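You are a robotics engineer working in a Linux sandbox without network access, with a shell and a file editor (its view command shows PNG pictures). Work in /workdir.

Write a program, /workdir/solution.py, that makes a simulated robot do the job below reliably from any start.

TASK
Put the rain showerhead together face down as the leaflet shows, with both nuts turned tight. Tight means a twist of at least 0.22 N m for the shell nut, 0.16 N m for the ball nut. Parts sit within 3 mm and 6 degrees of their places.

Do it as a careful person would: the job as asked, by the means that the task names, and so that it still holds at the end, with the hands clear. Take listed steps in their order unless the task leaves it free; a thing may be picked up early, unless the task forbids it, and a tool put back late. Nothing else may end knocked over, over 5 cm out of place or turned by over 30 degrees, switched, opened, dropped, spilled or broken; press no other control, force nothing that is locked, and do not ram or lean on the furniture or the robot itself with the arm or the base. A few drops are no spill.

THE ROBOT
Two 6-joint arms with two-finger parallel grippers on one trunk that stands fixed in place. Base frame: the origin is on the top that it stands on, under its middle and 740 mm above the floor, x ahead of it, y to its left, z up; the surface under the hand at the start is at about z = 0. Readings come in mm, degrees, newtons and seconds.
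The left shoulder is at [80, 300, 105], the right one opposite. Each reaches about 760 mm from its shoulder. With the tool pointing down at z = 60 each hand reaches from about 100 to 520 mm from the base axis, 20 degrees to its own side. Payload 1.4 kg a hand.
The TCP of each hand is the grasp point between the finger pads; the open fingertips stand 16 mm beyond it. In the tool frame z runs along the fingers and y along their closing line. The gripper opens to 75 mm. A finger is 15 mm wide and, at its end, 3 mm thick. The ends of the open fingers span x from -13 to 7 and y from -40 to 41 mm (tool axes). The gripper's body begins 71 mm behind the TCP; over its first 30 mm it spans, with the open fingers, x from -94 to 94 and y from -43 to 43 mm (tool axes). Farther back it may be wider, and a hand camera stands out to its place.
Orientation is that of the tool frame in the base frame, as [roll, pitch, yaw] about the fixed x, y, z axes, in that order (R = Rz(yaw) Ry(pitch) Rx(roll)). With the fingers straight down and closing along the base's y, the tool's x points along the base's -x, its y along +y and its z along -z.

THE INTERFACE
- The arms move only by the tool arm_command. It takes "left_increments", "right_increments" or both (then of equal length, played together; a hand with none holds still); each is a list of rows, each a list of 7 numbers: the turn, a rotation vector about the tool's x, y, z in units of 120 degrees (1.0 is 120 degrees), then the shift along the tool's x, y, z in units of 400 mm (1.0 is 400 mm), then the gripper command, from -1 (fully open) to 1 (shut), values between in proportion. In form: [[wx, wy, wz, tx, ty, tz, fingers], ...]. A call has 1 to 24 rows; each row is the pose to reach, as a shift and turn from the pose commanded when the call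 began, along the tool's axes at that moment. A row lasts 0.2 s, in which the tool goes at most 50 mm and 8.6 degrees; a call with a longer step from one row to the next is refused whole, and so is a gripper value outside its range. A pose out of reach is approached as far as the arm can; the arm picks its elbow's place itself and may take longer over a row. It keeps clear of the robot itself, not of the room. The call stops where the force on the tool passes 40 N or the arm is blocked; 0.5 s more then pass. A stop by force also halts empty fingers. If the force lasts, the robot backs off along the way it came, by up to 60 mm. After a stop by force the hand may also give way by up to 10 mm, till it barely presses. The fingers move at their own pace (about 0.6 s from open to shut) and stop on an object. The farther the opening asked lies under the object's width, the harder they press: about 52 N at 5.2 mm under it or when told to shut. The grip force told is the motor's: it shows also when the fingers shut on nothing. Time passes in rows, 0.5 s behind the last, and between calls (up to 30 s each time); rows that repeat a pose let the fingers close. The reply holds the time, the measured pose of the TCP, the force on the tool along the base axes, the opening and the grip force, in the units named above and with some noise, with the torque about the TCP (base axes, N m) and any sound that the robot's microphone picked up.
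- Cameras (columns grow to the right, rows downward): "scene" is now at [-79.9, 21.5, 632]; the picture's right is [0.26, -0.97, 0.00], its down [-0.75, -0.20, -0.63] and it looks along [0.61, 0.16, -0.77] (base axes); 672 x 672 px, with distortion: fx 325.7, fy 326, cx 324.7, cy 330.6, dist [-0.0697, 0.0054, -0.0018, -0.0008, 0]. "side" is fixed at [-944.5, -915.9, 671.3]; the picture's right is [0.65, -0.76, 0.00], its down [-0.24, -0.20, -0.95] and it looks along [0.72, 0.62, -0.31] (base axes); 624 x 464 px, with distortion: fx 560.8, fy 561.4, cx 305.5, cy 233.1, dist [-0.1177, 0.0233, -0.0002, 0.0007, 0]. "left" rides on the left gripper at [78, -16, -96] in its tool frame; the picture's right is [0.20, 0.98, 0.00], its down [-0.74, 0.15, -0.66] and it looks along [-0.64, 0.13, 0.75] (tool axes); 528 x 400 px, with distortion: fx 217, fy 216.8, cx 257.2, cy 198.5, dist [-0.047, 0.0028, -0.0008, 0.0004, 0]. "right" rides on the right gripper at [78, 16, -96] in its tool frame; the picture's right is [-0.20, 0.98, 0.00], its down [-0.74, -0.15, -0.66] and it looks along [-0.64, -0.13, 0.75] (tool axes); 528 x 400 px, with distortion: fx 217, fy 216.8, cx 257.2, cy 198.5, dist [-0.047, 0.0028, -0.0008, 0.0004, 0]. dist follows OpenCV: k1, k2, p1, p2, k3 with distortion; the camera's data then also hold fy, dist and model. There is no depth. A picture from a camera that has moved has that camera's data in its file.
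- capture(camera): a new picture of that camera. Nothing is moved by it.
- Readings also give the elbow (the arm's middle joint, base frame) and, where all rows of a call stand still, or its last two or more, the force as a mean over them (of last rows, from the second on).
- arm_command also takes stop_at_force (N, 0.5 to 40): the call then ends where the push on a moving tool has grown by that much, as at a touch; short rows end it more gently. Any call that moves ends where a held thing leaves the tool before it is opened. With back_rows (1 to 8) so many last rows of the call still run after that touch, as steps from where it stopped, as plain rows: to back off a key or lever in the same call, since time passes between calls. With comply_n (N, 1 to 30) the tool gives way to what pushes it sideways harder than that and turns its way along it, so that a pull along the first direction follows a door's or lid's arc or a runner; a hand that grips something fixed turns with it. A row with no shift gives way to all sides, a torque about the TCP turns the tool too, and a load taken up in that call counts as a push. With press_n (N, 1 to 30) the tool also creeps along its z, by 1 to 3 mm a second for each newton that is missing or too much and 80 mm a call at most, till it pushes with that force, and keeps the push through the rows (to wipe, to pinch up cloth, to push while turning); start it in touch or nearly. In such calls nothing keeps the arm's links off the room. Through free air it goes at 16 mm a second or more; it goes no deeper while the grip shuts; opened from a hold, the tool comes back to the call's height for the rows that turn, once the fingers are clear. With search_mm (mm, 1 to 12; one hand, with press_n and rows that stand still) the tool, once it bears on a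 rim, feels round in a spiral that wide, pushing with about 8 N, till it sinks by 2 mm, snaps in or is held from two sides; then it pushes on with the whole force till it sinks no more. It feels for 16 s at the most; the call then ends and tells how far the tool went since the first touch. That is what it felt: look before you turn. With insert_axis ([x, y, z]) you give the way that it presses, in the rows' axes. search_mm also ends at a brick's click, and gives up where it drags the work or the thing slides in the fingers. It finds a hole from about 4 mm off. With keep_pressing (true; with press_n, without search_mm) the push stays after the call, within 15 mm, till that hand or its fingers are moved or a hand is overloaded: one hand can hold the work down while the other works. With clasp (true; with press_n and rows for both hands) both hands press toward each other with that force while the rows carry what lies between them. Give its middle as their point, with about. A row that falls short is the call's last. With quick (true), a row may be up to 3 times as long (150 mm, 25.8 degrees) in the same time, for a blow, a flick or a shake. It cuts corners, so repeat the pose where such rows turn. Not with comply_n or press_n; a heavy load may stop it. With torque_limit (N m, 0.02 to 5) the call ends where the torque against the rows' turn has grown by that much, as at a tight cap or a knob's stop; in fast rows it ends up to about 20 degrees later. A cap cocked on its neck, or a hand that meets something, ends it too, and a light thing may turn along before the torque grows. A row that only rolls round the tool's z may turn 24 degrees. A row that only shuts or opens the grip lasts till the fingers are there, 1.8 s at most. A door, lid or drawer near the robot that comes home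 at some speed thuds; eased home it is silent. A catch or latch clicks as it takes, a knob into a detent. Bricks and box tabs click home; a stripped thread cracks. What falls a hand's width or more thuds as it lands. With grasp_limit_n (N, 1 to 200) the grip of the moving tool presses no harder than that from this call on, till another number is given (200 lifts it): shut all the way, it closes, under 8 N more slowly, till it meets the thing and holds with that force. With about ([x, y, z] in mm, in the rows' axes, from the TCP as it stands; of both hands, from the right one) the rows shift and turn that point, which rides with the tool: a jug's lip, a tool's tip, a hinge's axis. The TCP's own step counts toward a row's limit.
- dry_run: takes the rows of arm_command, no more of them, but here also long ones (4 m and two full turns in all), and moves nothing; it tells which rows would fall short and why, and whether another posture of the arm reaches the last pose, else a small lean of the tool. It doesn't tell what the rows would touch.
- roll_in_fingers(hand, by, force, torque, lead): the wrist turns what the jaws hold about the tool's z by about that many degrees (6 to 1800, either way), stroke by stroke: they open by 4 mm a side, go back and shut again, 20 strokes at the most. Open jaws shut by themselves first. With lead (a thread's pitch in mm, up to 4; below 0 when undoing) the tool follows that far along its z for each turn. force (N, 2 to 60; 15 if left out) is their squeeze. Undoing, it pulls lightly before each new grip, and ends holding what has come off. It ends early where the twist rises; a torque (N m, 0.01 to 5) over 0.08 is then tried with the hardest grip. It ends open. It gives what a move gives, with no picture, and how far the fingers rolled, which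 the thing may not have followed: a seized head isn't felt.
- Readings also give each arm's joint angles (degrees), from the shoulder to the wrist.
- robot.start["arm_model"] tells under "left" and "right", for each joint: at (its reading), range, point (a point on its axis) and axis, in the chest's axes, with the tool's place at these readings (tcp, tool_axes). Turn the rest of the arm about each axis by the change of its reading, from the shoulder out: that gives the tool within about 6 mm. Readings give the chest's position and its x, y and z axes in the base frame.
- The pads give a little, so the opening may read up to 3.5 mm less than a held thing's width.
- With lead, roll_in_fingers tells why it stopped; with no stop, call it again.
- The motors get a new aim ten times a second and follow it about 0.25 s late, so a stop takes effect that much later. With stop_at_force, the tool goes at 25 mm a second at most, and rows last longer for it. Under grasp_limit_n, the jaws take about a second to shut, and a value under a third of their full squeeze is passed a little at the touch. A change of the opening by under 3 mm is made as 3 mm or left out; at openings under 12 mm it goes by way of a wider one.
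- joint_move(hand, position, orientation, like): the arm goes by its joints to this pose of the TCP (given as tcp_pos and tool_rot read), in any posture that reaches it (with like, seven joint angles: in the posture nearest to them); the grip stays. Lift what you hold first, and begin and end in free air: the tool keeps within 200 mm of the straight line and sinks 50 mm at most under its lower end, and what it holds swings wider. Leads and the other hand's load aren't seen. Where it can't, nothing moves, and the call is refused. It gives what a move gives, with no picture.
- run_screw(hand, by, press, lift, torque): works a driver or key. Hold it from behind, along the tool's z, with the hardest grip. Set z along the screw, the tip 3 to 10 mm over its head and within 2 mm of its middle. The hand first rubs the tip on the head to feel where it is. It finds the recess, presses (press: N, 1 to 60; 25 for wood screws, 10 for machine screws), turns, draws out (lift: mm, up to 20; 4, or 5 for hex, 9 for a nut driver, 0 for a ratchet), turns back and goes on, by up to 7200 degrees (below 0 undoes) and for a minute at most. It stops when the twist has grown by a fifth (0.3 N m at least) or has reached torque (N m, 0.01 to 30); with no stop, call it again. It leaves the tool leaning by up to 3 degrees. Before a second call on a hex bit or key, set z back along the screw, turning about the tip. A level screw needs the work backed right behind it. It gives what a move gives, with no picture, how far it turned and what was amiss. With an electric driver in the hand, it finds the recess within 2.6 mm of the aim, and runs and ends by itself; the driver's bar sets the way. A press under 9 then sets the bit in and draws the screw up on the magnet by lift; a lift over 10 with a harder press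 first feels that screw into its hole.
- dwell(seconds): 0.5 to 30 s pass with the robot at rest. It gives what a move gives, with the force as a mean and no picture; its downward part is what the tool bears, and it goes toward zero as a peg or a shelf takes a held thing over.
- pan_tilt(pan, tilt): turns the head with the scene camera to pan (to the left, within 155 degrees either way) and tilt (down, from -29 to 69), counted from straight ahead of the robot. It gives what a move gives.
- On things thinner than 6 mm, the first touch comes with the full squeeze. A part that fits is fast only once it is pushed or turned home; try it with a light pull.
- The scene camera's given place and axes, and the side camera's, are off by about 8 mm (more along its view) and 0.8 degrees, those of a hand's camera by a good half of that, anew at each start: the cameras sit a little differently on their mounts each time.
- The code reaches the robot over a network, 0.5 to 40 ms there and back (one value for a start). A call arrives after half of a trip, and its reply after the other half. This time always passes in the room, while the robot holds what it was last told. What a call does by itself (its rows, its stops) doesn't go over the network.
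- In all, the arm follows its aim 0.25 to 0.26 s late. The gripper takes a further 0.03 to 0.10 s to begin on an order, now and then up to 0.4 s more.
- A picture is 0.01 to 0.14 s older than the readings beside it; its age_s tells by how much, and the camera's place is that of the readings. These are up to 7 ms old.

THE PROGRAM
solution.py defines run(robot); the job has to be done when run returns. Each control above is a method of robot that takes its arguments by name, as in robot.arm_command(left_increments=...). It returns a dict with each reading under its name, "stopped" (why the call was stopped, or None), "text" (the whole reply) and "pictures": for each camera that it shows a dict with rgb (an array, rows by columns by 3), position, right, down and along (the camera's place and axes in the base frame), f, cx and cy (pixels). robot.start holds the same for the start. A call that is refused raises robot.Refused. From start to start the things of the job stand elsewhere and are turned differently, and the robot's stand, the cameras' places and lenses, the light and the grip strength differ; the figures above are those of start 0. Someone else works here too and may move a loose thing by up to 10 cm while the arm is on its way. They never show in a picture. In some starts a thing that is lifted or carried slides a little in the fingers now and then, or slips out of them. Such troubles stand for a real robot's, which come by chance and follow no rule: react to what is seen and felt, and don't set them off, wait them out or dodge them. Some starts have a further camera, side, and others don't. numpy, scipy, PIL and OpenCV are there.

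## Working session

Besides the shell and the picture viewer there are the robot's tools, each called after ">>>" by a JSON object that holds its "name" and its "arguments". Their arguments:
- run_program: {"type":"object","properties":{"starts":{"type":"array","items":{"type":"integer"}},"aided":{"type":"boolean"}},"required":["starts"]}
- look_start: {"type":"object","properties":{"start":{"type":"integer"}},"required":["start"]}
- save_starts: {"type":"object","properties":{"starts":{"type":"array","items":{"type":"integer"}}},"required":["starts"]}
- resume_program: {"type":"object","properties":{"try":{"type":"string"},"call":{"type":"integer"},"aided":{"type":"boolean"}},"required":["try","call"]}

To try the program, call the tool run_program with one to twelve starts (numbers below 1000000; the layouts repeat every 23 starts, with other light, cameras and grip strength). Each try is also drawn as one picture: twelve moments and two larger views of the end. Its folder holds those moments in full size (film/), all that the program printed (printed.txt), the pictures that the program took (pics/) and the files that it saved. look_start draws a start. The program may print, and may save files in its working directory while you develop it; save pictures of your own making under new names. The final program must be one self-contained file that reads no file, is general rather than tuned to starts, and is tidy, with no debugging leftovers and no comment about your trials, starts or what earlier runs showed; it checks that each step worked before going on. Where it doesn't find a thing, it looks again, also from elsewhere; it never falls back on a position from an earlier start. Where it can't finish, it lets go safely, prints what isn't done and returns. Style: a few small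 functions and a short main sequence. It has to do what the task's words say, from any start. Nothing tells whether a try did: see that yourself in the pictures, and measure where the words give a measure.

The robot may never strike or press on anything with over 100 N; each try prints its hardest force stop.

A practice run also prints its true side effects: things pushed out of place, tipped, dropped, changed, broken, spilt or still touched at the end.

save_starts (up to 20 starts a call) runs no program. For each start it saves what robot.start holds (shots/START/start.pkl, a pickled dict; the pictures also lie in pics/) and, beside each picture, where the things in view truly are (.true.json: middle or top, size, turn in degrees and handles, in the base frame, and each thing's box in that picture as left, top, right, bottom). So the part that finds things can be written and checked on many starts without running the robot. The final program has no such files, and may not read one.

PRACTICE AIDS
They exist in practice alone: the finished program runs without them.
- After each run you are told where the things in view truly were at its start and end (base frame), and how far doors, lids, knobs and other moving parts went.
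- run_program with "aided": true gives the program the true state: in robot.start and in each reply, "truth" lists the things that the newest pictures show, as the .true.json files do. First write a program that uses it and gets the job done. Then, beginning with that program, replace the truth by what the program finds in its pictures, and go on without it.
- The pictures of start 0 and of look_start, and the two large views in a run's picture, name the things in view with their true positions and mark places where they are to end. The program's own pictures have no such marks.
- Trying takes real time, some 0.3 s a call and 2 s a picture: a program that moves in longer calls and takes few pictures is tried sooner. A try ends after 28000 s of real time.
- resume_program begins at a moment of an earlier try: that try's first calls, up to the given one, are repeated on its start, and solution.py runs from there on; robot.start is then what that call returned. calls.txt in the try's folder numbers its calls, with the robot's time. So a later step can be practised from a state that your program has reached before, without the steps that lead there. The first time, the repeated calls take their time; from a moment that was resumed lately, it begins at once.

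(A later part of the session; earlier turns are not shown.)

```bash
cd /workdir/dev && python see.py 059_start120 627:all size=1000 dots=0; cat fake.py | cut -c1-200 | head -70
```

```text
"offline smoke test: ideal robot, truth-based matches. usage: fake.py START [drop probability]"
import sys; sys.path.insert(0,'/workdir/dev')
from h import *
from lays import layout
full=__import__(os.environ.get('PROG','full')); S=full.S; globals().update({k:v for k,v in vars(S).items() if k[0]!='_'})
s=int(sys.argv[1]); P=float(sys.argv[2]) if sys.argv[2:] else 0; rng=np.random.default_rng(s); ST={t.name:t for t in STEPS}
class Fake:
    class Refused(Exception): pass
    def __init__(r):
        r.start=pickle.load(open(f'/workdir/shots/{s}/start.pkl','rb')); r.t=0
        r.T={h:pose(r.start[h+'_tcp_pos'],Rotation.from_euler('xyz',r.start[h+'_tool_rot'],degrees=True).as_matrix()) for h in BASES}; r.aim=dict(r.T)
        r.gap={h:75. for h in BASES}; r.held={h:None for h in BASES}; L=layout(s)
        if not any(t['name']=='ball nut' for t in L): L=L+[dict(name='ball nut',centre=[560,560,0],yaw=0)]
        r.P=[types.SimpleNamespace(name=t['name'],T=upright(np.array(t['centre'])*[1,1,0],t['yaw']),n=0) for t in L]
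    def reply(r,**k):
        r.t+=1; d=dict(clock=r.t,stopped=None,text='clock',truth=[dict(name=p.name,centre=apply(p.T,SHAPES[p.name].middle).round().tolist(),yaw=bearing(p.T[:3,0]),tilt=0,foot_top_z=[round(p.T[2,3])]) 
        for h in BASES: d.update({h+'_tcp_pos':r.T[h][:3,3],h+'_tool_rot':Rotation.from_matrix(r.T[h][:3,:3]).as_euler('xyz',degrees=True),h+'_finger_gap':r.gap[h],h+'_gripper_force':5.,h+'_wrist_forc
        return d
    def go(r,h,T):
        r.aim[h]=T; q0,a=(joints_for(pose(-BASES[h])@X) for X in(r.T[h],T)); f=FRICTION+BINDING*abs(gravity_torques(a)); p=r.held[h]
        if p and 'nut' in p.name and p.n>3 and p.T[2,3]>40: f[5]+=4.5
        r.T[h]=pose(BASES[h])@forward(np.clip(q0,a-f,a+f))
        if p: p.T=r.T[h]@p.rel
    def drop(r,h):
        p=r.held[h]; r.held[h]=None; pl=r.P[0].T; X=inverse(pl)@p.T
        if p.name in ST and abs(norm(X[:2,3])-ST[p.name].beside)<9:
            t=ST[p.name]; p.T=pl@nearest_place(t,X,t.release if t.torque and p.n<=3 or 'seal' in p.name else t.seat)
        else:
            sh=SHAPES[p.name]; c=apply(p.T,sh.middle); A=(0,*TILTS.get(p.name,()))
            if c[2]>50 and A[1:]: p.T=sh.resting(c,rng.choice(A[1:]),rng.random()*360); print('fell',p.name,round(tilt(p.T)),round(bearing(p.T[:3,2])),c.round())
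            elif tilt(p.T)>45: p.T=sh.resting(c,min(A,key=lambda a:abs(a-tilt(p.T))),bearing(p.T[:3,2])); print('laid',p.name,round(bearing(p.T[:3,2])),c.round())
            else: p.T=upright(c*[1,1,0],bearing(p.T[:3,0]))
    def arm_command(r,**k):
        for h in BASES:
            A=last=r.aim[h]
            for row in np.array(k.get(h+'_increments',[])):
                T=nudged(A,np.r_[row[3:6]*400,row[:3]*120]); d=difference(last,T); last=T; m=3 if k.get('quick') else 1
                if norm(d[:3])>50*m or norm(d[3:])>8.6*m: raise r.Refused(f'long step {d}')
                r.go(h,T); g=(1-row[6])*37.5
                if r.held[h] and (g>r.gap[h] or rng.random()<P and norm(d[:3])>10 and norm((T-r.P[0].T)[:2,3])>130): r.drop(h)
                if not r.held[h]:
                    for p in r.P[::-1]:
                        G_=GRIPS[p.name]
                        if g<G_.width<r.gap[h] and norm(apply(p.T,UP*G_.height)-apply(r.T[h],TIP+[0,G_.beside,0]))<10: r.held[h]=p; p.n+=1; p.rel=inverse(r.T[h])@p.T; g=G_.width-1; break
                        if g==0 and norm(apply(p.T,UP*SHAPES[p.name].height)-apply(r.T[h],TIP))<30: p.T[:2,3]=apply(r.T[h],TIP)[:2]
                        if 'seal' in p.name and p.T[2,3]>30 and 27<g<31 and apply(T,TIP)[2]<40: p.T[2,3]=26
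                    r.gap[h]=g
        return r.reply()
    def joint_move(r,hand,position,orientation): r.go(hand,pose(position,Rotation.from_euler('xyz',orientation,degrees=True).as_matrix())); return r.reply()
    def pan_tilt(r,**k): return r.reply()
    def dwell(r,**k): return r.reply()
    def dry_run(r,**k): return dict(text='every row is in reach')
    def capture(r,camera): return r.reply(pictures={camera:r.start['pictures'][camera]})
F=Fake(); real=S.World.match; patches0=S.patches
def match(w,pic,cam,part,*a,**k):
    if rng.random()<.1: real(w,pic,cam,part,*a,**k)
    E,H=part.seen_from(cam); C=H@w.spread@H.T; p=min((p for p in F.P if p.name==part.name),key=lambda p:norm((p.T-part.pose())[:3,3])); T=inverse(cam.pose())@p.T
    if not pic.shows(T[None,:3,3],-10)[0]: return None
    per=part.shape.period; y=bearing((inverse(T)@E)[:3,0]); T=T@upright(0,y-wrap(y,per) if per else y); d=difference(E,T); su=d@np.linalg.solve(C+np.eye(6)*.5,d); ok=su<25
    return types.SimpleNamespace(T=T,information=np.diag([9,9,9,1,1,per>0]),tug=np.zeros(6),marks=part.shape.marks,surprise=su,agreement=.9 if ok else .1,colour=1.,good=ok)
def patches(eye,part):
    if rng.random()<.1: patches0(eye,part)
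    return [(1,apply(p.T,part.shape.middle)) for p in F.P if p.name==part.name and (p is F.P[0] or norm((p.T-F.P[0].T)[:2,3])>60)]
S.World.match=match; S.patches=patches; pr=S.Arm.pressing; S.Arm.pressing=lambda *a:pr(*a)*.01
os.makedirs(f'/tmp/fake/{s}',exist_ok=True); os.chdir(f'/tmp/fake/{s}'); full.run(F)
L=open('trace.txt').read(); print(s,'done',sum('True' in l for l in L.split('\n') if ' END ' in l),L.split('\n')[-2]); print(L[L.index('Traceback'):].split(' END ')[0][-700:] if 'Traceback' in L else 
```

View /workdir/m1.png

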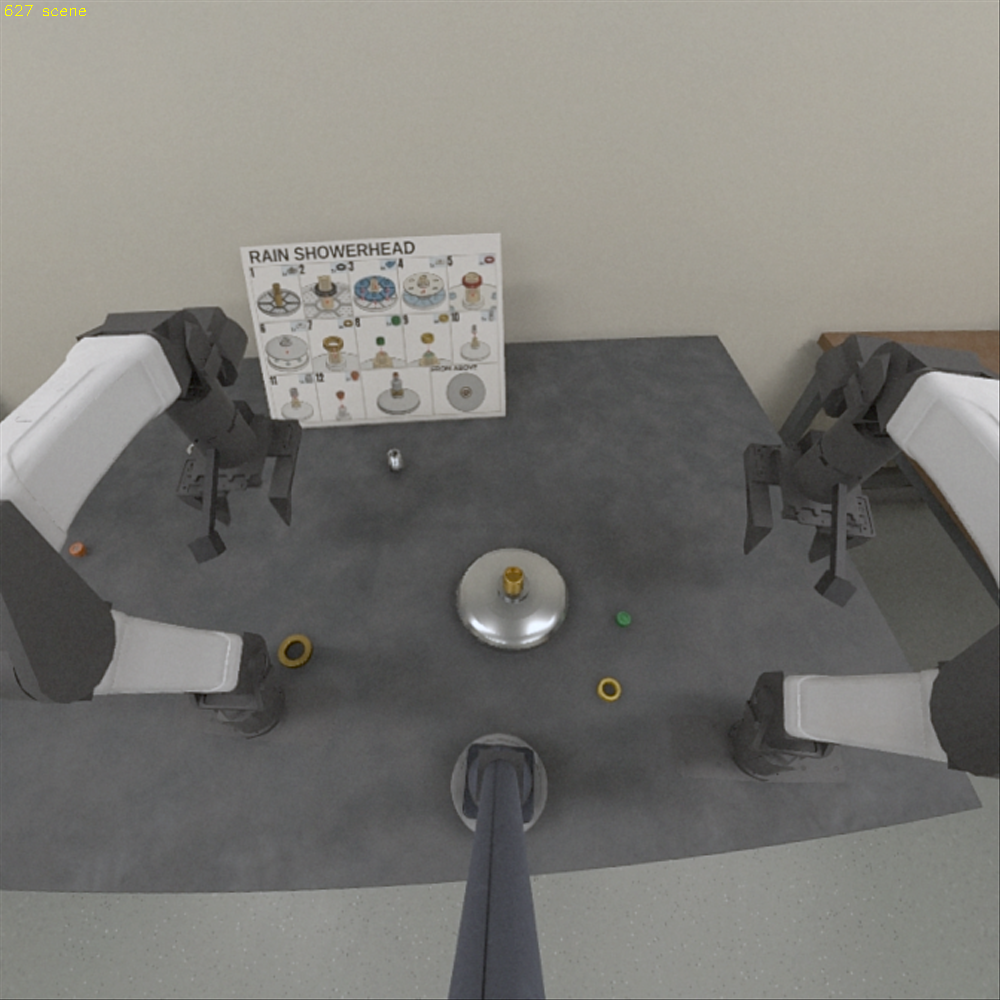

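```bash
cd /workdir && wc -l src/*.py && cat src/g_handling.py
```

```text
  147 src/a_geometry.py
  216 src/b_shapes.py
  131 src/c_vision.py
  236 src/d_world.py
  347 src/e_arm.py
  243 src/f_survey.py
  346 src/g_handling.py
  447 src/h_assembly.py
 2113 total
from f_survey import *

# ---------------------------------------------------------------- handling

# How a part is held: its width there, the height of the fingertips, the force,
# how much wider the fingers open for it, how far beside its axis they close, and the lean that suits best.
Grip = namedtuple("Grip", "width height force play beside lean", defaults=(20, 0, 15))
GRIPS = {
    "face plate": Grip(26, 56, 45), "jet ring": Grip(48, 3, 4, lean=28), "nozzle pad": Grip(12.5, 10.5, 6),
    "spreader disc": Grip(39.7, 5.5, 30), "stem seal": Grip(7, 3.9, 10, 10, 15.4), "back shell": Grip(42, 25, 40),
    "shell nut": Grip(42, 3.5, 50), "flow limiter": Grip(18, 6, 15), "ball seat": Grip(25.8, 2, 10),
    "ball joint": Grip(20.6, 23, 25), "ball nut": Grip(35, 12, 50), "inlet strainer": Grip(19, 9.5, 15),
}
Grasp = namedtuple("Grasp", "cost facing lean arm")
LEANS = (15, 25, 0, 35, 42, 47, 55, -10, -20)    # the first suits best


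def other_arm(arm):
    return next(each for each in arm.world.arms if each is not arm)


def awkwardness(arm, T, gap=None, ignore=()):
    """How near the pose is to the joints' ends or to other things; over 100 it won't do."""
    q = arm.joints_to(T)
    spare = min(spare_travel(q), (q[2] - 12) / 6)
    if spare < 1:
        return 1000 - spare
    room = arm.room(q, gap, [*ignore, *arm.world.arms])
    return 3 * max(8 - spare, 0) + 3 * max(10 - room, 0) + 100 * (room < 0) + abs(q[5]) / 10 + abs(q[4]) / 5


def grasp_pose(part, facing, lean):
    """The tool pose that holds a part, and the point of the tool that lies on its axis."""
    grip = GRIPS[part.name]
    if part.fallen:
        point, pinch = np.maximum(apply(part.pose(), UP * (grip.height + 2)), [-ANY, -ANY, 9]), TIP - 4 * UP
        return pointing(point, facing, lean) @ pose(-pinch), pinch
    pinch = TIP + [lean / 12, grip.beside, 0]
    height = grip.height + (5.7 - abs(pinch[0])) * np.sin(np.radians(abs(lean)))
    T = pointing(apply(part.pose(), UP * height), facing, lean) @ pose(-pinch)
    return raised(T, grip.beside * slope_across(part, T)), pinch


def slope_across(part, T):
    """How steeply a cocked part falls along the closing line of a tool pose."""
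    return part.pose()[:3, 2] @ T[:3, 1]


def choose_grasp(part, leans, later):
    """The grasp that suits best, both here and, as later(arm, held) rates it, where the part goes."""
    world, gap, grasps = part.world, GRIPS[part.name].width + GRIPS[part.name].play, []
    for arm in world.arms:
        way = part.position() - arm.base
        twists = np.arange(-105, 106, 15) + part.fallen * wrap(bearing(part.pose()[:3, 2]) - bearing(way), 15)
        for lean, twist in product(leans, twists) if part.position()[1] * arm.inward < 120 else ():
            T = grasp_pose(part, bearing(way) + twist, lean)[0]
            cost = abs(lean - leans[0]) / 2 + norm(way) / 40 + 30 * (norm(way) > 330 + 4 * lean)
            cost += 15 * sum(norm(difference(T, other)) < 25 for other in world.failed_grasps)
            cost += awkwardness(arm, T, gap, world.assembly() if part.parent else [part])
            slope = slope_across(part, T) - norm(part.pose()[:2, 2]) * bool(GRIPS[part.name].beside)
            cost += abs(slope) * (1000 if part.fallen else 120)
            grasps.append((Grasp(cost, bearing(way) + twist, lean, arm), T))
    best = Grasp(200 + 50 * part.fallen, 0, 0, None)
    for grasp, T in sorted(grasps, key=lambda each: each[0].cost):
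        if grasp.cost < best.cost:
            arm = grasp.arm
            cost = grasp.cost + later(arm, inverse(T) @ part.pose())
            if cost < best.cost and any(arm.clears_body(eased(*stops)) for stops in arm.routes(arm.joints_to(T), 60)):
                best = grasp._replace(cost=cost)
    return best


def landmarks(part):
    """The things near a part by which a camera gets its bearings."""
    if part in part.world.assembly():
        return [each for each in part.world.work() if each is not part]
    others = [each for each in part.world.on_table() if each is not part]
    return sorted(others, key=lambda each: norm(each.position() - part.position()))[:4]


def jostled(world, distance):
    world.plate.loosen([distance, distance, 0, 0, 0, min(distance, 10)])


def sight(arm, part):
    """Finds the part, or what it bears, in the hand's newest picture, about where it is thought to be."""
    world = arm.world
    wanted = world.work() if part is world.plate else [part]
    for slack in (3, 9):
        part.stir(slack, slack / 5, slack / 9, 12)
        if world.observe(arm.picture, arm.camera, wanted) or part.fallen:    # that one was just examined
            return
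    if wanted == [part]:
        raise part.doubted("not where it was")
    jostled(world, 35)
    raise Trouble("the work is not where it was")


def hover(arm, T, part):
    arm.travel(arm.pose_at(arm.lifted(arm.joints_to(T), part.position()[2] + part.shape.height + 45)))


def examine(part, laid, first=True):
    """Looks from two sides at how a part lies, and again if in doubt. If it was laid down, its axis points about that way."""
    def evidence(found):
        return (found.agreement - found.surprise / 150 - 0.4) * len(found.marks) if found and found.colour > 0.5 else 0

    poses, across = lies(part, part.position()), np.zeros(3)
    weights = np.array([6 * (T is poses[0]) + 15 * (T[:2, 2] @ laid[:2] - norm(laid[:2])) for T in poses])
    for _ in range(2):
        part.forget()
        part.reset(poses[0], np.zeros(6))
        _, facing, lean, arm = choose_grasp(part, LEANS, lambda arm, held: 60 * abs(held[1, :3] @ across))
        if not arm:
            raise part.doubted("out of reach")
        view = grasp_pose(part, facing, lean)[0]
        rest(other_arm(arm))
        part.known, arm.fingers, across = True, -1.0, view[:3, 1]
        hover(arm, view, part)
        arm.look(*landmarks(part) * int(arm.q[2] > 55))
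        finds = [try_at(arm, part, T, 5) for T in poses]
        weights += [evidence(found) for found in finds]
    best = weights.argmax()
    if weights[best] < (-10 if first else 10) or not finds[best]:
        raise part.doubted("not where it was")
    adopt(arm, part, poses[best], finds[best])
    if first and weights[best] < 16:
        examine(part, laid, first=False)
    part.upset = part.fallen


def close_on(arm, part, facing, lean):
    T, pinch = grasp_pose(part, facing, lean)
    left = -ANY
    for attempt in range(7):
        if left < 0:
            arm.poise(T, pinch, 6, 0.8)
        left = arm.dip(raised(T, -0.5), pinch)
        if -1.8 - 0.3 * attempt < left < 1.25 + 0.1 * attempt:
            break
    arm.shut(GRIPS[part.name].force)
    if not grips(arm, part):
        raise Trouble(f"the fingers did not close on the {part.name}")


def grips(arm, part):
    return max(GRIPS[part.name].width - 8, 2) < arm.gap < GRIPS[part.name].width + 1.5


def take_hold(part, grasp):
    _, facing, lean, arm = grasp
    grip = GRIPS[part.name]
    rest(other_arm(arm))
    T = grasp_pose(part, facing, lean)[0]
    arm.world.failed_grasps.append(T)
    part.upset = True
    hover(arm, T, part)
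    arm.open()
    arm.look(*landmarks(part) * int(arm.q[2] > 55))
    sight(arm, part)
    arm.fingers = 1 - (grip.width + grip.play) / 37.5
    arm.poise(*grasp_pose(part, facing, lean), 6, 5)
    arm.look()
    sight(arm, part)
    close_on(arm, part, facing, lean)
    arm.world.failed_grasps.pop()
    part.attach(arm)
    arm.load = part
    part.loosen([1, 1, 0.5, 2, 2, 2])
    is_centred(arm, part)
    return arm


def pick(part, grasp):
    arm = take_hold(part, grasp)
    arm.follow(eased(arm.q, arm.lifted(arm.q, arm.T[2, 3] + 35)))
    arm.look()
    check_load(arm)
    return arm


def is_centred(arm, part):
    """Takes in that the fingers have brought the part in line with them and midway between them."""
    axis = part.T[:3, 2]
    part.T = pose(TIP, turn(np.degrees(np.cross(axis, unit(axis * [1, 0, 1]))))) @ pose(-TIP) @ part.T
    grip, across = GRIPS[part.name], part.T[1, :3]
    contact = UP * (grip.height + 3)
    slope = np.r_[across, np.radians(np.cross(contact, across))] / 0.4
    arm.world.learn(part, arm, part.T, np.outer(slope, slope), -slope * (apply(part.T, contact)[1] - grip.beside) / 0.4)


def check_load(arm):
    """Finds in the hand's newest picture how the part sits in the fingers, in which it may have slid."""
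    part, world = arm.load, arm.world
    if not grips(arm, part):
        raise Trouble(f"the {part.name} is not in the hand")
    motions, best, to_beat = carried(inverse(part.T) @ pose(0.7 * TIP)).T, None, 0
    for slack, swings, needed in ((0.3, [0], 0), (2, [0], 0.5), (5, range(-30, 31, 10), 0.62)):
        for motion in (motions[0], motions[2], 2 * motions[4]):
            part.loosen_along(motion * slack)
        found = world.match(arm.picture, arm.camera, part, np.outer(swings, motions[4]))
        if found and found.good and found.agreement > max(needed, to_beat) and found.surprise < 10 and len(found.marks) > 4 * slack:
            best, to_beat = found, found.agreement + 0.08 + 5 / len(found.marks)
        if best is found if best else slack < 5:
            spread = world.spread.copy()
        if not found or to_beat > 0.85:
            break
    world.spread = spread
    part.misses = (part.misses + 1) * bool(found and not best and len(found.marks) > 70)
    if best:
        world.learn(part, arm.camera, best.T, best.information, best.tug)


def overhang(arm):
    """How far the held part reaches below the fingertips."""
    return apply(inverse(arm.load.T), FINGER)[:, 2].min()


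def let_go(arm, parent=None):
    part = arm.unload()
    part.attach(parent)
    part.loosen([1, 1, 1.5, 2, 2, 2])
    arm.open(GRIPS[part.name].width + 0.7 * GRIPS[part.name].play)


def holding(arm, T):
    """The tool pose that has the held part at T, and the point of the tool under the part's middle."""
    return T @ inverse(arm.load.T), arm.load.T[:3, 3]


def best_stance(arm, part, held, place):
    """The cost and the pose in which a part, held like this, is best set down at a place.

    One that has fallen over is left to tip the last degrees by itself: onto its foot, or else ready for another grasp.
    """
    stances, angles = [], (0, 12, 90, 104) if part.fallen else (0,)
    for angle, direction, spin in product(angles, range(-180, 180, 20), (90, -90)[:len(angles)]):
        T = part.shape.resting(place, angle, bearing(arm.base - place) + direction) @ upright(0, spin - bearing(held[1]))
        if angle < 90 or abs(direction) <= 100:
            cost = awkwardness(arm, T @ inverse(held), GRIPS[part.name].width + 15, [part])
            stances.append((cost + 100 * (part.fallen and cost > 100) + angle + abs(direction) / 5 * (angle >= 90), T))
    return min(stances, key=lambda each: each[0])


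def set_down(arm, place):
    part = arm.load
    T = best_stance(arm, part, part.T, place)[1]
    arm.travel(holding(arm, raised(T, 25))[0])
    arm.look()
    check_load(arm)
    arm.poise(*holding(arm, T), 6, 5)
    arm.dip(*holding(arm, T), beyond=2)
    let_go(arm)
    arm.rise(part.shape.height + 45)
    if not part.fallen:
        part.assume(None, part.shape.resting(part.position(), 0, bearing(part.T[:3, 0])), [ANY, ANY, 0.1, 0.05, 0.05, ANY])
        arm.look()
        sight(arm, part)
        part.upset = False


def free_spot(arm, part):
    """The cost and the place of a spot on the table that is free, handy and out of the way."""
    world, radius = arm.world, part.shape.radius
    places = np.array([arm.base + heading(swing) * reach for reach in range(200, 400, 15) for swing in range(-100, 101, 3)])
    room, reaches = np.minimum(clearance(world, places, [part]) - radius, norm(places) - 190), norm(places - arm.base)
    if part is not world.plate:
        room = np.minimum(room, norm(places - WORK_SPOT) - 95 - radius)
    outside = world.beyond_table(places) + radius - 30
    ample, unhandy = (95, np.abs(reaches - 330) / 3) if part.fallen else (55, np.abs(reaches - 280) / 8)
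    costs = np.maximum(ample - room, 0) + 1000 * (room < 12) + 2 * np.maximum(outside, 0) + unhandy + norm(places - part.position()) / 60
    return costs.min(), places[costs.argmin()]


def drag_nearer(part):
    """Draws a part that is too far for a grasp toward an arm, with the shut fingers pressed on its top.

    A wide part is hooked by its bore. A narrow one would tip that way, so it is pressed on its far rim.
    """
    world, wide = part.world, part.shape.radius > 60
    arm = min(world.arms, key=lambda arm: norm(part.position() - arm.base))
    way = part.position() - arm.base
    beyond = unit(way) * (-5 if wide else part.shape.profile[:, 0].max() + 4)

    def touching(lean, roll):
        top = apply(part.pose(), UP * (part.shape.height - 3 * wide)) + beyond
        return pointing(top, bearing(way), lean) @ upright(0, roll) @ pose(-TIP)

    def cost(lean, roll, pull):
        shifts = np.outer([0, 0.25, 0.5, 0.75, 1], pull)
        scraping = max(part.shape.radius + 15 - clearance(world, part.position() + shifts[1:], [part]).min(), 0)
        return max(awkwardness(arm, pose(shift) @ touching(lean, roll), 0, [part]) for shift in shifts) + lean / 2 + 2 * scraping

    pulls = [heading(bearing(way) + aside) * -np.clip(norm(way) - 625, 60, 160) for aside in (0, 12, -12, 25, -25)]
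    *stance, pull = min(product(range(45, 80 if wide else 70, 5), (-90, 90), pulls), key=lambda each: cost(*each))
    if cost(*stance, pull) > 500:
        raise part.doubted("out of reach")
    rest(other_arm(arm))
    rest(arm)
    arm.shut(20)
    hover(arm, touching(*stance), part)
    arm.look()
    sight(arm, part)
    T = touching(*stance)
    arm.poise(T, TIP, 10, 2)
    arm.dip(T, TIP, beyond=1)
    arm.bear_down([arm.q, *[arm.joints_to(pose(pull * share) @ T) for share in np.linspace(0, 1, 20) ** 1.5]], 4)
    arm.relax()
    arm.rise(part.shape.height + 45)
    rest(arm)
    part.forget()
    part.upset |= not wide
    search(world)


def move(part, spots):
    """Moves a part on the table; spots gives each arm's cost and place for it."""
    def later(arm, held):
        return spots[arm][0] + best_stance(arm, part, held, spots[arm][1])[0]

    grasp = choose_grasp(part, LEANS + (-30, -36) * part.fallen, later)
    if not grasp.arm:
        raise part.doubted("out of reach")
    set_down(pick(part, grasp), spots[grasp.arm][1])


def put_aside(part):
    move(part, {arm: free_spot(arm, part) for arm in part.world.arms})


def make_ready(part):
    """Makes sure that a part on the table is within reach and has not fallen over."""
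    laid = UP
    for _ in range(7):
        if not part.known:
            raise Trouble(f"the {part.name} is nowhere to be seen")
        if min(norm(part.position() - base) for base in BASES.values()) > 675:
            drag_nearer(part)
        elif part.upset and part.name in TILTS and not part.parent:
            examine(part, laid)
            if part.fallen:
                put_aside(part)
                laid = part.pose()[:3, 2]
        else:
            return
    raise Trouble(f"the {part.name} can't be got hold of")
```

```bash
cd /workdir && cat src/e_arm.py
```

```text
from d_world import *

# -------------------------------------------------------------------- arms

FRICTION = np.array([0.4, 0.38, 0.55, 0.75, 0.6, 0.6])    # how far a joint trails its aim
BINDING = np.array([0, 0.08, 0.08, 0.5, 0.5, 0.5])        # and how much farther for each N m
STIFFNESS = np.repeat([1.4, 0.175], 3)                    # N m for each degree short of its aim
OFFSET = np.array([0, 0.7, 1.0, 3.5, 2.0, 4.0])           # how far its zero may be out
SAG = np.array([0, 0.04, 0.04, 0.35, 0.7, 0.3])           # how far it gives for each N m
BACKLASH = np.array([0.11, 0.04, 0, 0.05, 0.09, 0.09])
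WANDER = np.array([0.08, 0.06, 0.06, 0.1, 0.1, 0.1])      # what these leave unexplained
WRIST_DRAG = 0.26                                         # N m that a pressing hand may lose in rolling
FIXTURES = [(0, 0, 50, 700)] + [(x, y, 72, 150) for x, y, _ in BASES.values()]    # x, y, radius, height


def camera_pose(data):
    U, _, V = np.linalg.svd(np.array([data["right"], data["down"], data["along"]], float).T)
    return pose(data["position"], U @ V)


def eased(*stops, pace=1.0):
    """A path through sets of joint angles that slows down gently at each."""
    path = []
    for start, end in zip(stops, stops[1:]):
        distance, angle = norm(difference(forward(start), forward(end)).reshape(2, 3))
        count = int(max(distance / 40, np.abs(end - start).max() / 9, angle / 10) / pace) + 2 * (end is not start)
        path += [start + (end - start) * (1 - np.cos(np.pi * (k + 1) / count)) / 2 for k in range(count)]
    return path or [stops[-1]]


def above(T, height):
    """A pose, as counted from the arm's foot, raised by that height; near the shoulder it also moves outward."""
    return pose(height * (UP + heading(bearing(T[:3, 3])) * (norm(T[:2, 3]) < 185) / 4)) @ T


class Arm(Body):
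    """An arm; as a body it is the tool frame, where it truly is."""

    def __init__(self, world, robot, hand):
        self.robot, self.hand, self.base = robot, hand, BASES[hand]
        self.inward = -np.sign(self.base[1])
        foot = Body(world, pose(self.base, turn([0.15, -0.9, 0])), np.zeros(6))
        super().__init__(world, np.eye(4), np.zeros(24), foot)
        self.doubt(1)
        self.errors = np.array([np.zeros(6), SAG, -BACKLASH, np.zeros(6)])
        self.lead, self.least_kick = np.array([-FRICTION, FRICTION]), np.array([[1.3, 1.1]] * 2)
        self.q = self.aim = self.angles(robot.start)
        self.side, self.fingers, self.load = np.zeros(6), -1.0, None
        self.read(robot.start)
        mount = inverse(pose(self.base) @ forward(self.q)) @ camera_pose(robot.start["pictures"][hand])
        self.camera = Body(world, mount, [3.5, 3.5, 7, 0.35, 0.35, 0.35], self)

    def doubt(self, share):
        """Allows for that share of the errors that such an arm may have."""
        self.parent.loosen(share * np.array([12, 8, 5, 0.3, 0.4, 0.7]))
        self.loosen(share * np.r_[OFFSET, SAG / 2 + 0.02, [0.04] * 6, WANDER])

    def angles(self, reply):
        R = Rotation.from_euler("xyz", reply[self.hand + "_tool_rot"], degrees=True).as_matrix()
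        return joints_for(pose(reply[self.hand + "_tcp_pos"] - self.base, R))

    def read(self, reply):
        q = self.angles(reply)
        kept = 0.95 * np.exp(-np.abs(q - self.q) / 15)
        scale = np.ones(len(self.world.spread))
        scale[self.slot][-6:] = kept
        self.world.spread *= np.outer(scale, scale)
        self.errors[3] *= kept
        self.loosen(np.r_[np.zeros(18), WANDER * np.sqrt(1 - kept ** 2)])
        self.side, self.q = self.causes(q)[2], q
        self.gap, self.squeeze = reply[self.hand + "_finger_gap"], reply[self.hand + "_gripper_force"]
        self.adjust(np.zeros(24))

    def causes(self, q):
        return np.array([np.ones(6), gravity_torques(q), np.clip(self.side + (q - self.q) / 0.2, -1, 1), np.ones(6)])

    def true_angles(self, q):
        return q + np.sum(self.errors * self.causes(q), axis=0)

    def adjust(self, change):
        self.errors += change.reshape(4, 6)
        self.T = forward(self.true_angles(self.q))
        return np.eye(24)

    def freedom(self):
        q = self.true_angles(self.q)
        J = np.array([difference(self.T, forward(q + step)) for step in np.eye(6) * 0.01]).T * 100
        return np.hstack([J * cause for cause in self.causes(self.q)])

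    def pose_at(self, q):
        return self.parent.T @ forward(self.true_angles(q))

    def joints_to(self, T):
        wanted = joints_for(inverse(self.parent.T) @ T)
        q = wanted - (self.true_angles(self.q) - self.q)
        return q + wanted - self.true_angles(q)

    def look(self, *parts):
        """Takes a picture and learns from the parts; gives those that were found."""
        self.picture = Picture(self.robot.capture(camera=self.hand)["pictures"][self.hand])
        return self.world.observe(self.picture, self.camera, parts)

    def regain_bearings(self, parts, proof):
        """Looks farther afield for parts that the newest picture misses. If one shows plainly, it is the arm that is out."""
        world, spread = self.world, self.world.spread.copy()
        self.doubt(0.5)
        for part in parts:
            found = world.match(self.picture, self.camera, part)
            if plainness(found) > proof and len(found.marks) > 90:
                return world.learn(part, self.camera, found.T, found.information, found.tug)
        world.spread = spread

    def links(self):
        joints = np.vstack([np.zeros(3), chain(self.q)[0][:4]]) + self.base
        joints = np.vstack([joints, apply(self.pose(), [(-44, 0, -105), (70, 0, -120)])])
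        centres = np.linspace(joints[:-1], joints[1:], 8).reshape(-1, 3)
        return Balls(np.c_[centres, np.tile([55, 48, 48, 42, 42, 25], 8)])

    def room(self, q, gap=None, ignore=()):
        """The least distance from the hand at q, and what it holds, to anything else."""
        balls = gripper_balls(self.gap if gap is None else gap, self.inward)
        if self.load:
            rim = apply(self.load.T, circle(self.load.shape.radius * 0.9, 0)[::2, :3])
            balls = np.vstack([balls, np.c_[rim, np.zeros(len(rim))], np.r_[self.load.T[:3, 3], 0]])
        centres, radii = apply(self.pose_at(q), balls[:, :3]), balls[:, 3]
        posts = FIXTURES[:1]
        for part in self.world.parts:
            if part.known and part not in ignore and not part.hangs_from(self):
                x, y, z = part.position()
                posts += [(x, y, radius, z + height) for radius, height in part.shape.tiers]
        for other in self.world.arms:
            if other is not self and other not in ignore:
                theirs = gripper_balls(other.gap, other.inward)
                posts += [(x, y, radius + 60, 500) for (x, y, _), radius in zip(apply(other.pose(), theirs[:, :3]), theirs[:, 3])]
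        posts = np.array(posts)
        beside, over = norm(centres[:, None, :2] - posts[:, :2]) - posts[:, 2], centres[:, 2:] - posts[:, 3]
        shoulder, elbow = chain(q)[0][:2]
        limbs = apply(self.parent.T, [UP * 30, UP * 70, *np.linspace(shoulder, elbow, 8)])
        to_limbs = (norm(centres[:, None] - limbs).min(1) - 45 - radii)[radii > 0]
        to_table = centres[:, 2] + 25 * (balls[:, 2] > -40)
        to_backdrop = self.world.before_backdrop(centres) + centres[:, 2] / 4
        return min(to_limbs.min(), np.min([np.maximum(beside, over).min(1), to_table, to_backdrop] - radii))

    def clears_body(self, path):
        """Whether the robot lets the hand take a path, also somewhat nearer to its own foot or to the mast."""
        poses = [forward(path[round(k)]) for k in np.linspace(0, len(path) - 1, 25)[1:]]
        for post in (np.zeros(3), -self.base):
            ways = np.array([(post - T[:3, 3]) * [1, 1, 0] for T in poses])
            if norm(ways).min() < 220:
                nearer = [joints_for(pose(min(2 * k, 9) * unit(ways[k])) @ T) for k, T in enumerate(poses)]
                if "robot's body" in self.robot.dry_run(**self.rows(nearer))["text"]:
                    return False
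        return True

    def rows(self, aims):
        steps = np.array([difference(forward(self.aim), forward(q)) for q in aims])
        return {self.hand + "_increments": np.c_[steps[:, 3:] / 120, steps[:, :3] / 400, [self.fingers] * len(aims)].tolist()}

    def call(self, control, **arguments):
        try:
            reply = getattr(self.robot, control)(**arguments)
        except self.robot.Refused as refusal:
            self.aim = self.q
            raise Trouble(f"the {self.hand} arm refused: {refusal}") from refusal
        for arm in self.world.arms:
            arm.read(reply)
        return reply

    def set_aim(self, aim):
        """Aims at joint angles outright, whatever the arm was aiming at before."""
        T = pose(self.base) @ forward(aim)
        angles = Rotation.from_matrix(T[:3, :3]).as_euler("xyz", degrees=True)
        self.call("joint_move", hand=self.hand, position=T[:3, 3].tolist(), orientation=angles.tolist())
        self.aim = aim

    def play(self, aims, **options):
        aims = np.clip(aims, JOINT_LOW, JOINT_HIGH)
        for chunk in np.array_split(aims, (len(aims) + 23) // 24):
            reply = self.call("arm_command", **self.rows(chunk), **options)
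            self.aim = chunk[-1]
            if reply["stopped"] or "out of reach" in reply["text"]:
                self.set_aim(self.q)
                raise Trouble(f"the {self.hand} arm stopped: {reply['stopped'] or 'out of reach'}")

    def led(self, q, sides):
        """The aim that takes the joints to q when they come from these sides."""
        return q + self.lead.mean(0) + sides * (np.ptp(self.lead, axis=0) / 2 + BINDING * np.abs(gravity_torques(q)))

    def follow(self, path, free=True):
        """Goes through joint angles, leading each joint by its friction; in free air that is learnt anew."""
        path = np.vstack([self.q, path])
        steps = np.diff(path, axis=0)
        sides = np.sign(steps) * (np.ptp(path, axis=0) > 0.25)
        aims = [self.led(path[0], 0.6 * sides[0]), *map(self.led, path[1:], sides)]
        self.play(aims + aims[-1:], quick=True)
        if free:
            if np.any(np.abs(self.q - path[-1]) > np.repeat([1.3, 2.5], 3)):
                self.set_aim(self.aim)
            if np.any(norm(difference(forward(self.q), forward(path[-1])).reshape(2, 3)) > [32, 7]):
                self.set_aim(self.q)
                raise Trouble(f"something is in the way of the {self.hand} arm")
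            trail = self.aim - self.q - np.outer([-1, 1], BINDING * np.abs(gravity_torques(self.q)))
            moved = self.q - path[-min(len(path), 5)]
            self.lead += 0.3 * (trail - self.lead) * [moved < -0.3, moved > 0.3]
            self.lead = np.clip([np.minimum(self.lead[0], trail[0] + 0.2), np.maximum(self.lead[1], trail[1] - 0.2)], -2, 2)

    def straight(self, T, pace=12.0, free=True):
        start = self.pose()
        change = difference(start, T)
        count = int(max(norm(change[:3]) / pace, norm(change[3:]) / 6)) + 2
        self.follow([self.joints_to(nudged(start, change * (k + 1) / count)) for k in range(count)], free)

    def lifted(self, q, height):
        """Joint angles with the TCP at least that high: straight above, or else by leaning back."""
        T = forward(q)
        rise = height - T[2, 3]
        if rise < 5:
            return q
        higher = joints_for(above(T, rise))
        if spare_travel(higher) > 3 and higher[2] > 25:
            return higher
        return self.lifted(q - [0, 4, 0, 1, 0, 0], height)

    def drawn_in(self, q, reach):
        """Joint angles with the hand drawn in to about that reach, to swing round."""
        T = forward(q)
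        ways = np.arange(norm(T[:2, 3]) - reach, 45, -20)
        nearer = [joints_for(pose(-heading(bearing(T[:3, 3])) * way) @ T) for way in ways]
        return next((each for each in nearer if each[2] < 145), q)

    def routes(self, goal, height):
        """The stops on the way to the goal, to swing round at that height: drawn in, or in the posture of either end."""
        hanging = self.position()[2] - self.load.position()[2] if self.load else TIP[2]
        start, end = (self.lifted(q, height + hanging) for q in (self.q, goal))
        swings = [[self.drawn_in(q, reach) for q in (start, end)] for reach in (345, 290)]
        swings += [[np.r_[start[0], end[1:]]], [np.r_[end[0], start[1:]]]]
        direct = [[]] * bool(height == 0 or abs(end[0] - start[0]) < 12)
        return [[self.q, start, *stops, end, goal] for stops in direct + swings * (height > 0)]

    def travel(self, T):
        """Goes to T over or round whatever is in the way."""
        goal, best, most = self.joints_to(T), None, -ANY
        needed = min(18, self.room(self.q) - 2, self.room(goal) - 2)
        heights = (0, 52, 75, 100, 125, 150, 175)[int(norm((T - self.pose())[:2, 3]) > 50):]
        for stops in (stops for height in heights for stops in self.routes(goal, height)):
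            path = eased(*stops, pace=0.5)
            room = min(needed, *map(self.room, path))
            if room > most and not self.clears_body(path):
                room -= 100
            if room > most:
                best, most = stops, room
            if room == needed:
                break
        self.follow(eased(*best, pace=0.6 if self.load else 1))

    def wrist_correction(self, T, point):
        """The turns of shoulder, wrist pitch and wrist yaw that take a point of the tool to where T has it."""
        here = apply(self.pose(), point)
        q = self.true_angles(self.q)
        J = np.array([apply(self.parent.T @ forward(q + 0.1 * np.eye(6)[j]), point) - here for j in (1, 3, 4)]).T * 10
        turns = np.linalg.solve(J, apply(T, point) - here)
        return turns, turns * norm(J.T)

    def poise(self, T, point, height, tolerance):
        """Waits that high over T, so that the shoulder alone brings the point down on its place."""
        for attempt in range(14):
            turns, misses = self.wrist_correction(T, point)
            goal = self.pose_at(self.joints_to(T) - [0, height * turns[0] / misses[0], 0, 0, 0, 0])
            askew = np.abs(difference(self.pose(), goal)[3:]).max()
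            if misses[0] < 2 or attempt < 4 and (askew > 1.5 or abs(misses[0] - height) > 3 or norm(misses[1:]) > 5):
                self.straight(goal)
            elif np.abs(misses[1:]).max() > tolerance:
                self.nudge(np.clip(turns[1:], -0.8, 0.8) * (np.abs(misses[1:]) > 0.7 * tolerance))
            else:
                break

    def nudge(self, turns):
        """Pitches and yaws the wrist a little. A joint can't creep, so it gets a short kick."""
        start, still, sides = self.pose(), self.led(self.q, 0), np.sign(turns)
        which = (sides > 0).astype(int), [0, 1]
        kick = np.r_[0, 0, 0, sides * self.least_kick[which] + 2.3 * turns, 0]
        self.play([still, still + kick, still], quick=True)
        short = (turns + self.wrist_correction(start, TIP)[0][1:]) * sides
        self.least_kick[which] = np.clip(self.least_kick[which] + np.clip(1.5 * short, -0.3, 0.3), 0.5, 2.5)

    def height_over(self, T, point):
        return (apply(self.pose(), point) - apply(T, point))[2]

    def dip(self, T, point, beyond=0.0):
        """Lowers the shoulder till the point is as low as T has it, or beyond; gives the height left."""
        angle = max(self.wrist_correction(raised(T, -beyond), point)[0][0], 0.26)
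        self.follow([self.q + [0, angle * share, 0, 0, 0, 0] for share in (0.4, 0.75, 1)], free=not beyond)
        return self.height_over(T, point)

    def rise(self, height):
        """Goes up till the TCP is about that high, in a straight line as far as it can."""
        for lift in np.arange(height - self.position()[2], 3, -5):
            T = pose(self.base) @ above(pose(-self.base) @ self.pose(), lift)
            if spare_travel(self.joints_to(T)) > 0:
                self.straight(T)
                break
        if self.position()[2] < height - 25:
            self.follow(eased(self.q, self.lifted(self.q, height)))

    def pressing(self, q, point, force):
        """How far the aim has to lie beyond q for a point of the tool to press down with that force."""
        heights = [apply(self.pose_at(q + step), point)[2] for step in np.eye(7, 6)]
        return -force * np.degrees(np.subtract(heights[:6], heights[6])) / 1000 / STIFFNESS

    def bear_down(self, path, force):
        """Goes through joint angles while the fingertips press down with that force."""
        aims = [self.led(q, sides) + self.pressing(q, TIP, force) for q, sides in zip(path[1:], np.sign(np.diff(path, axis=0)))]
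        self.play(aims + aims[-1:], quick=True)

    def relax(self):
        self.play(np.linspace(self.aim, self.led(self.q, 0), 4)[1:], quick=True)

    def press(self, T, point, force):
        """Presses down toward T and eases off; gives the height left."""
        q = self.joints_to(T)
        self.play(np.linspace(self.aim, self.led(q, 0) + self.pressing(q, point, force), 6)[[1, 2, 3, 4, 5, 5]], quick=True)
        left = self.height_over(T, point)
        self.relax()
        return left

    def open(self, gap=75.0):
        """Opens the fingers, and only then lifts the limit on their squeeze."""
        was_shut, self.fingers = self.fingers == 1, 1 - min(gap, 75) / 37.5
        if was_shut:
            self.play([self.aim])
        self.play([self.aim] * 2, grasp_limit_n=200)

    def unload(self):
        part, self.load = self.load, None
        part.left_at = part.position()
        return part

    def shut(self, force):
        self.fingers = 1.0
        self.play([self.aim] * 3, grasp_limit_n=force)


def rest(arm):
    facing = -5 * arm.inward
    T = pointing(arm.base + heading(facing) * 190 + UP * 140, facing, 10)
    if norm(T[:3, 3] - arm.position()) > 20:
        arm.travel(T)
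```

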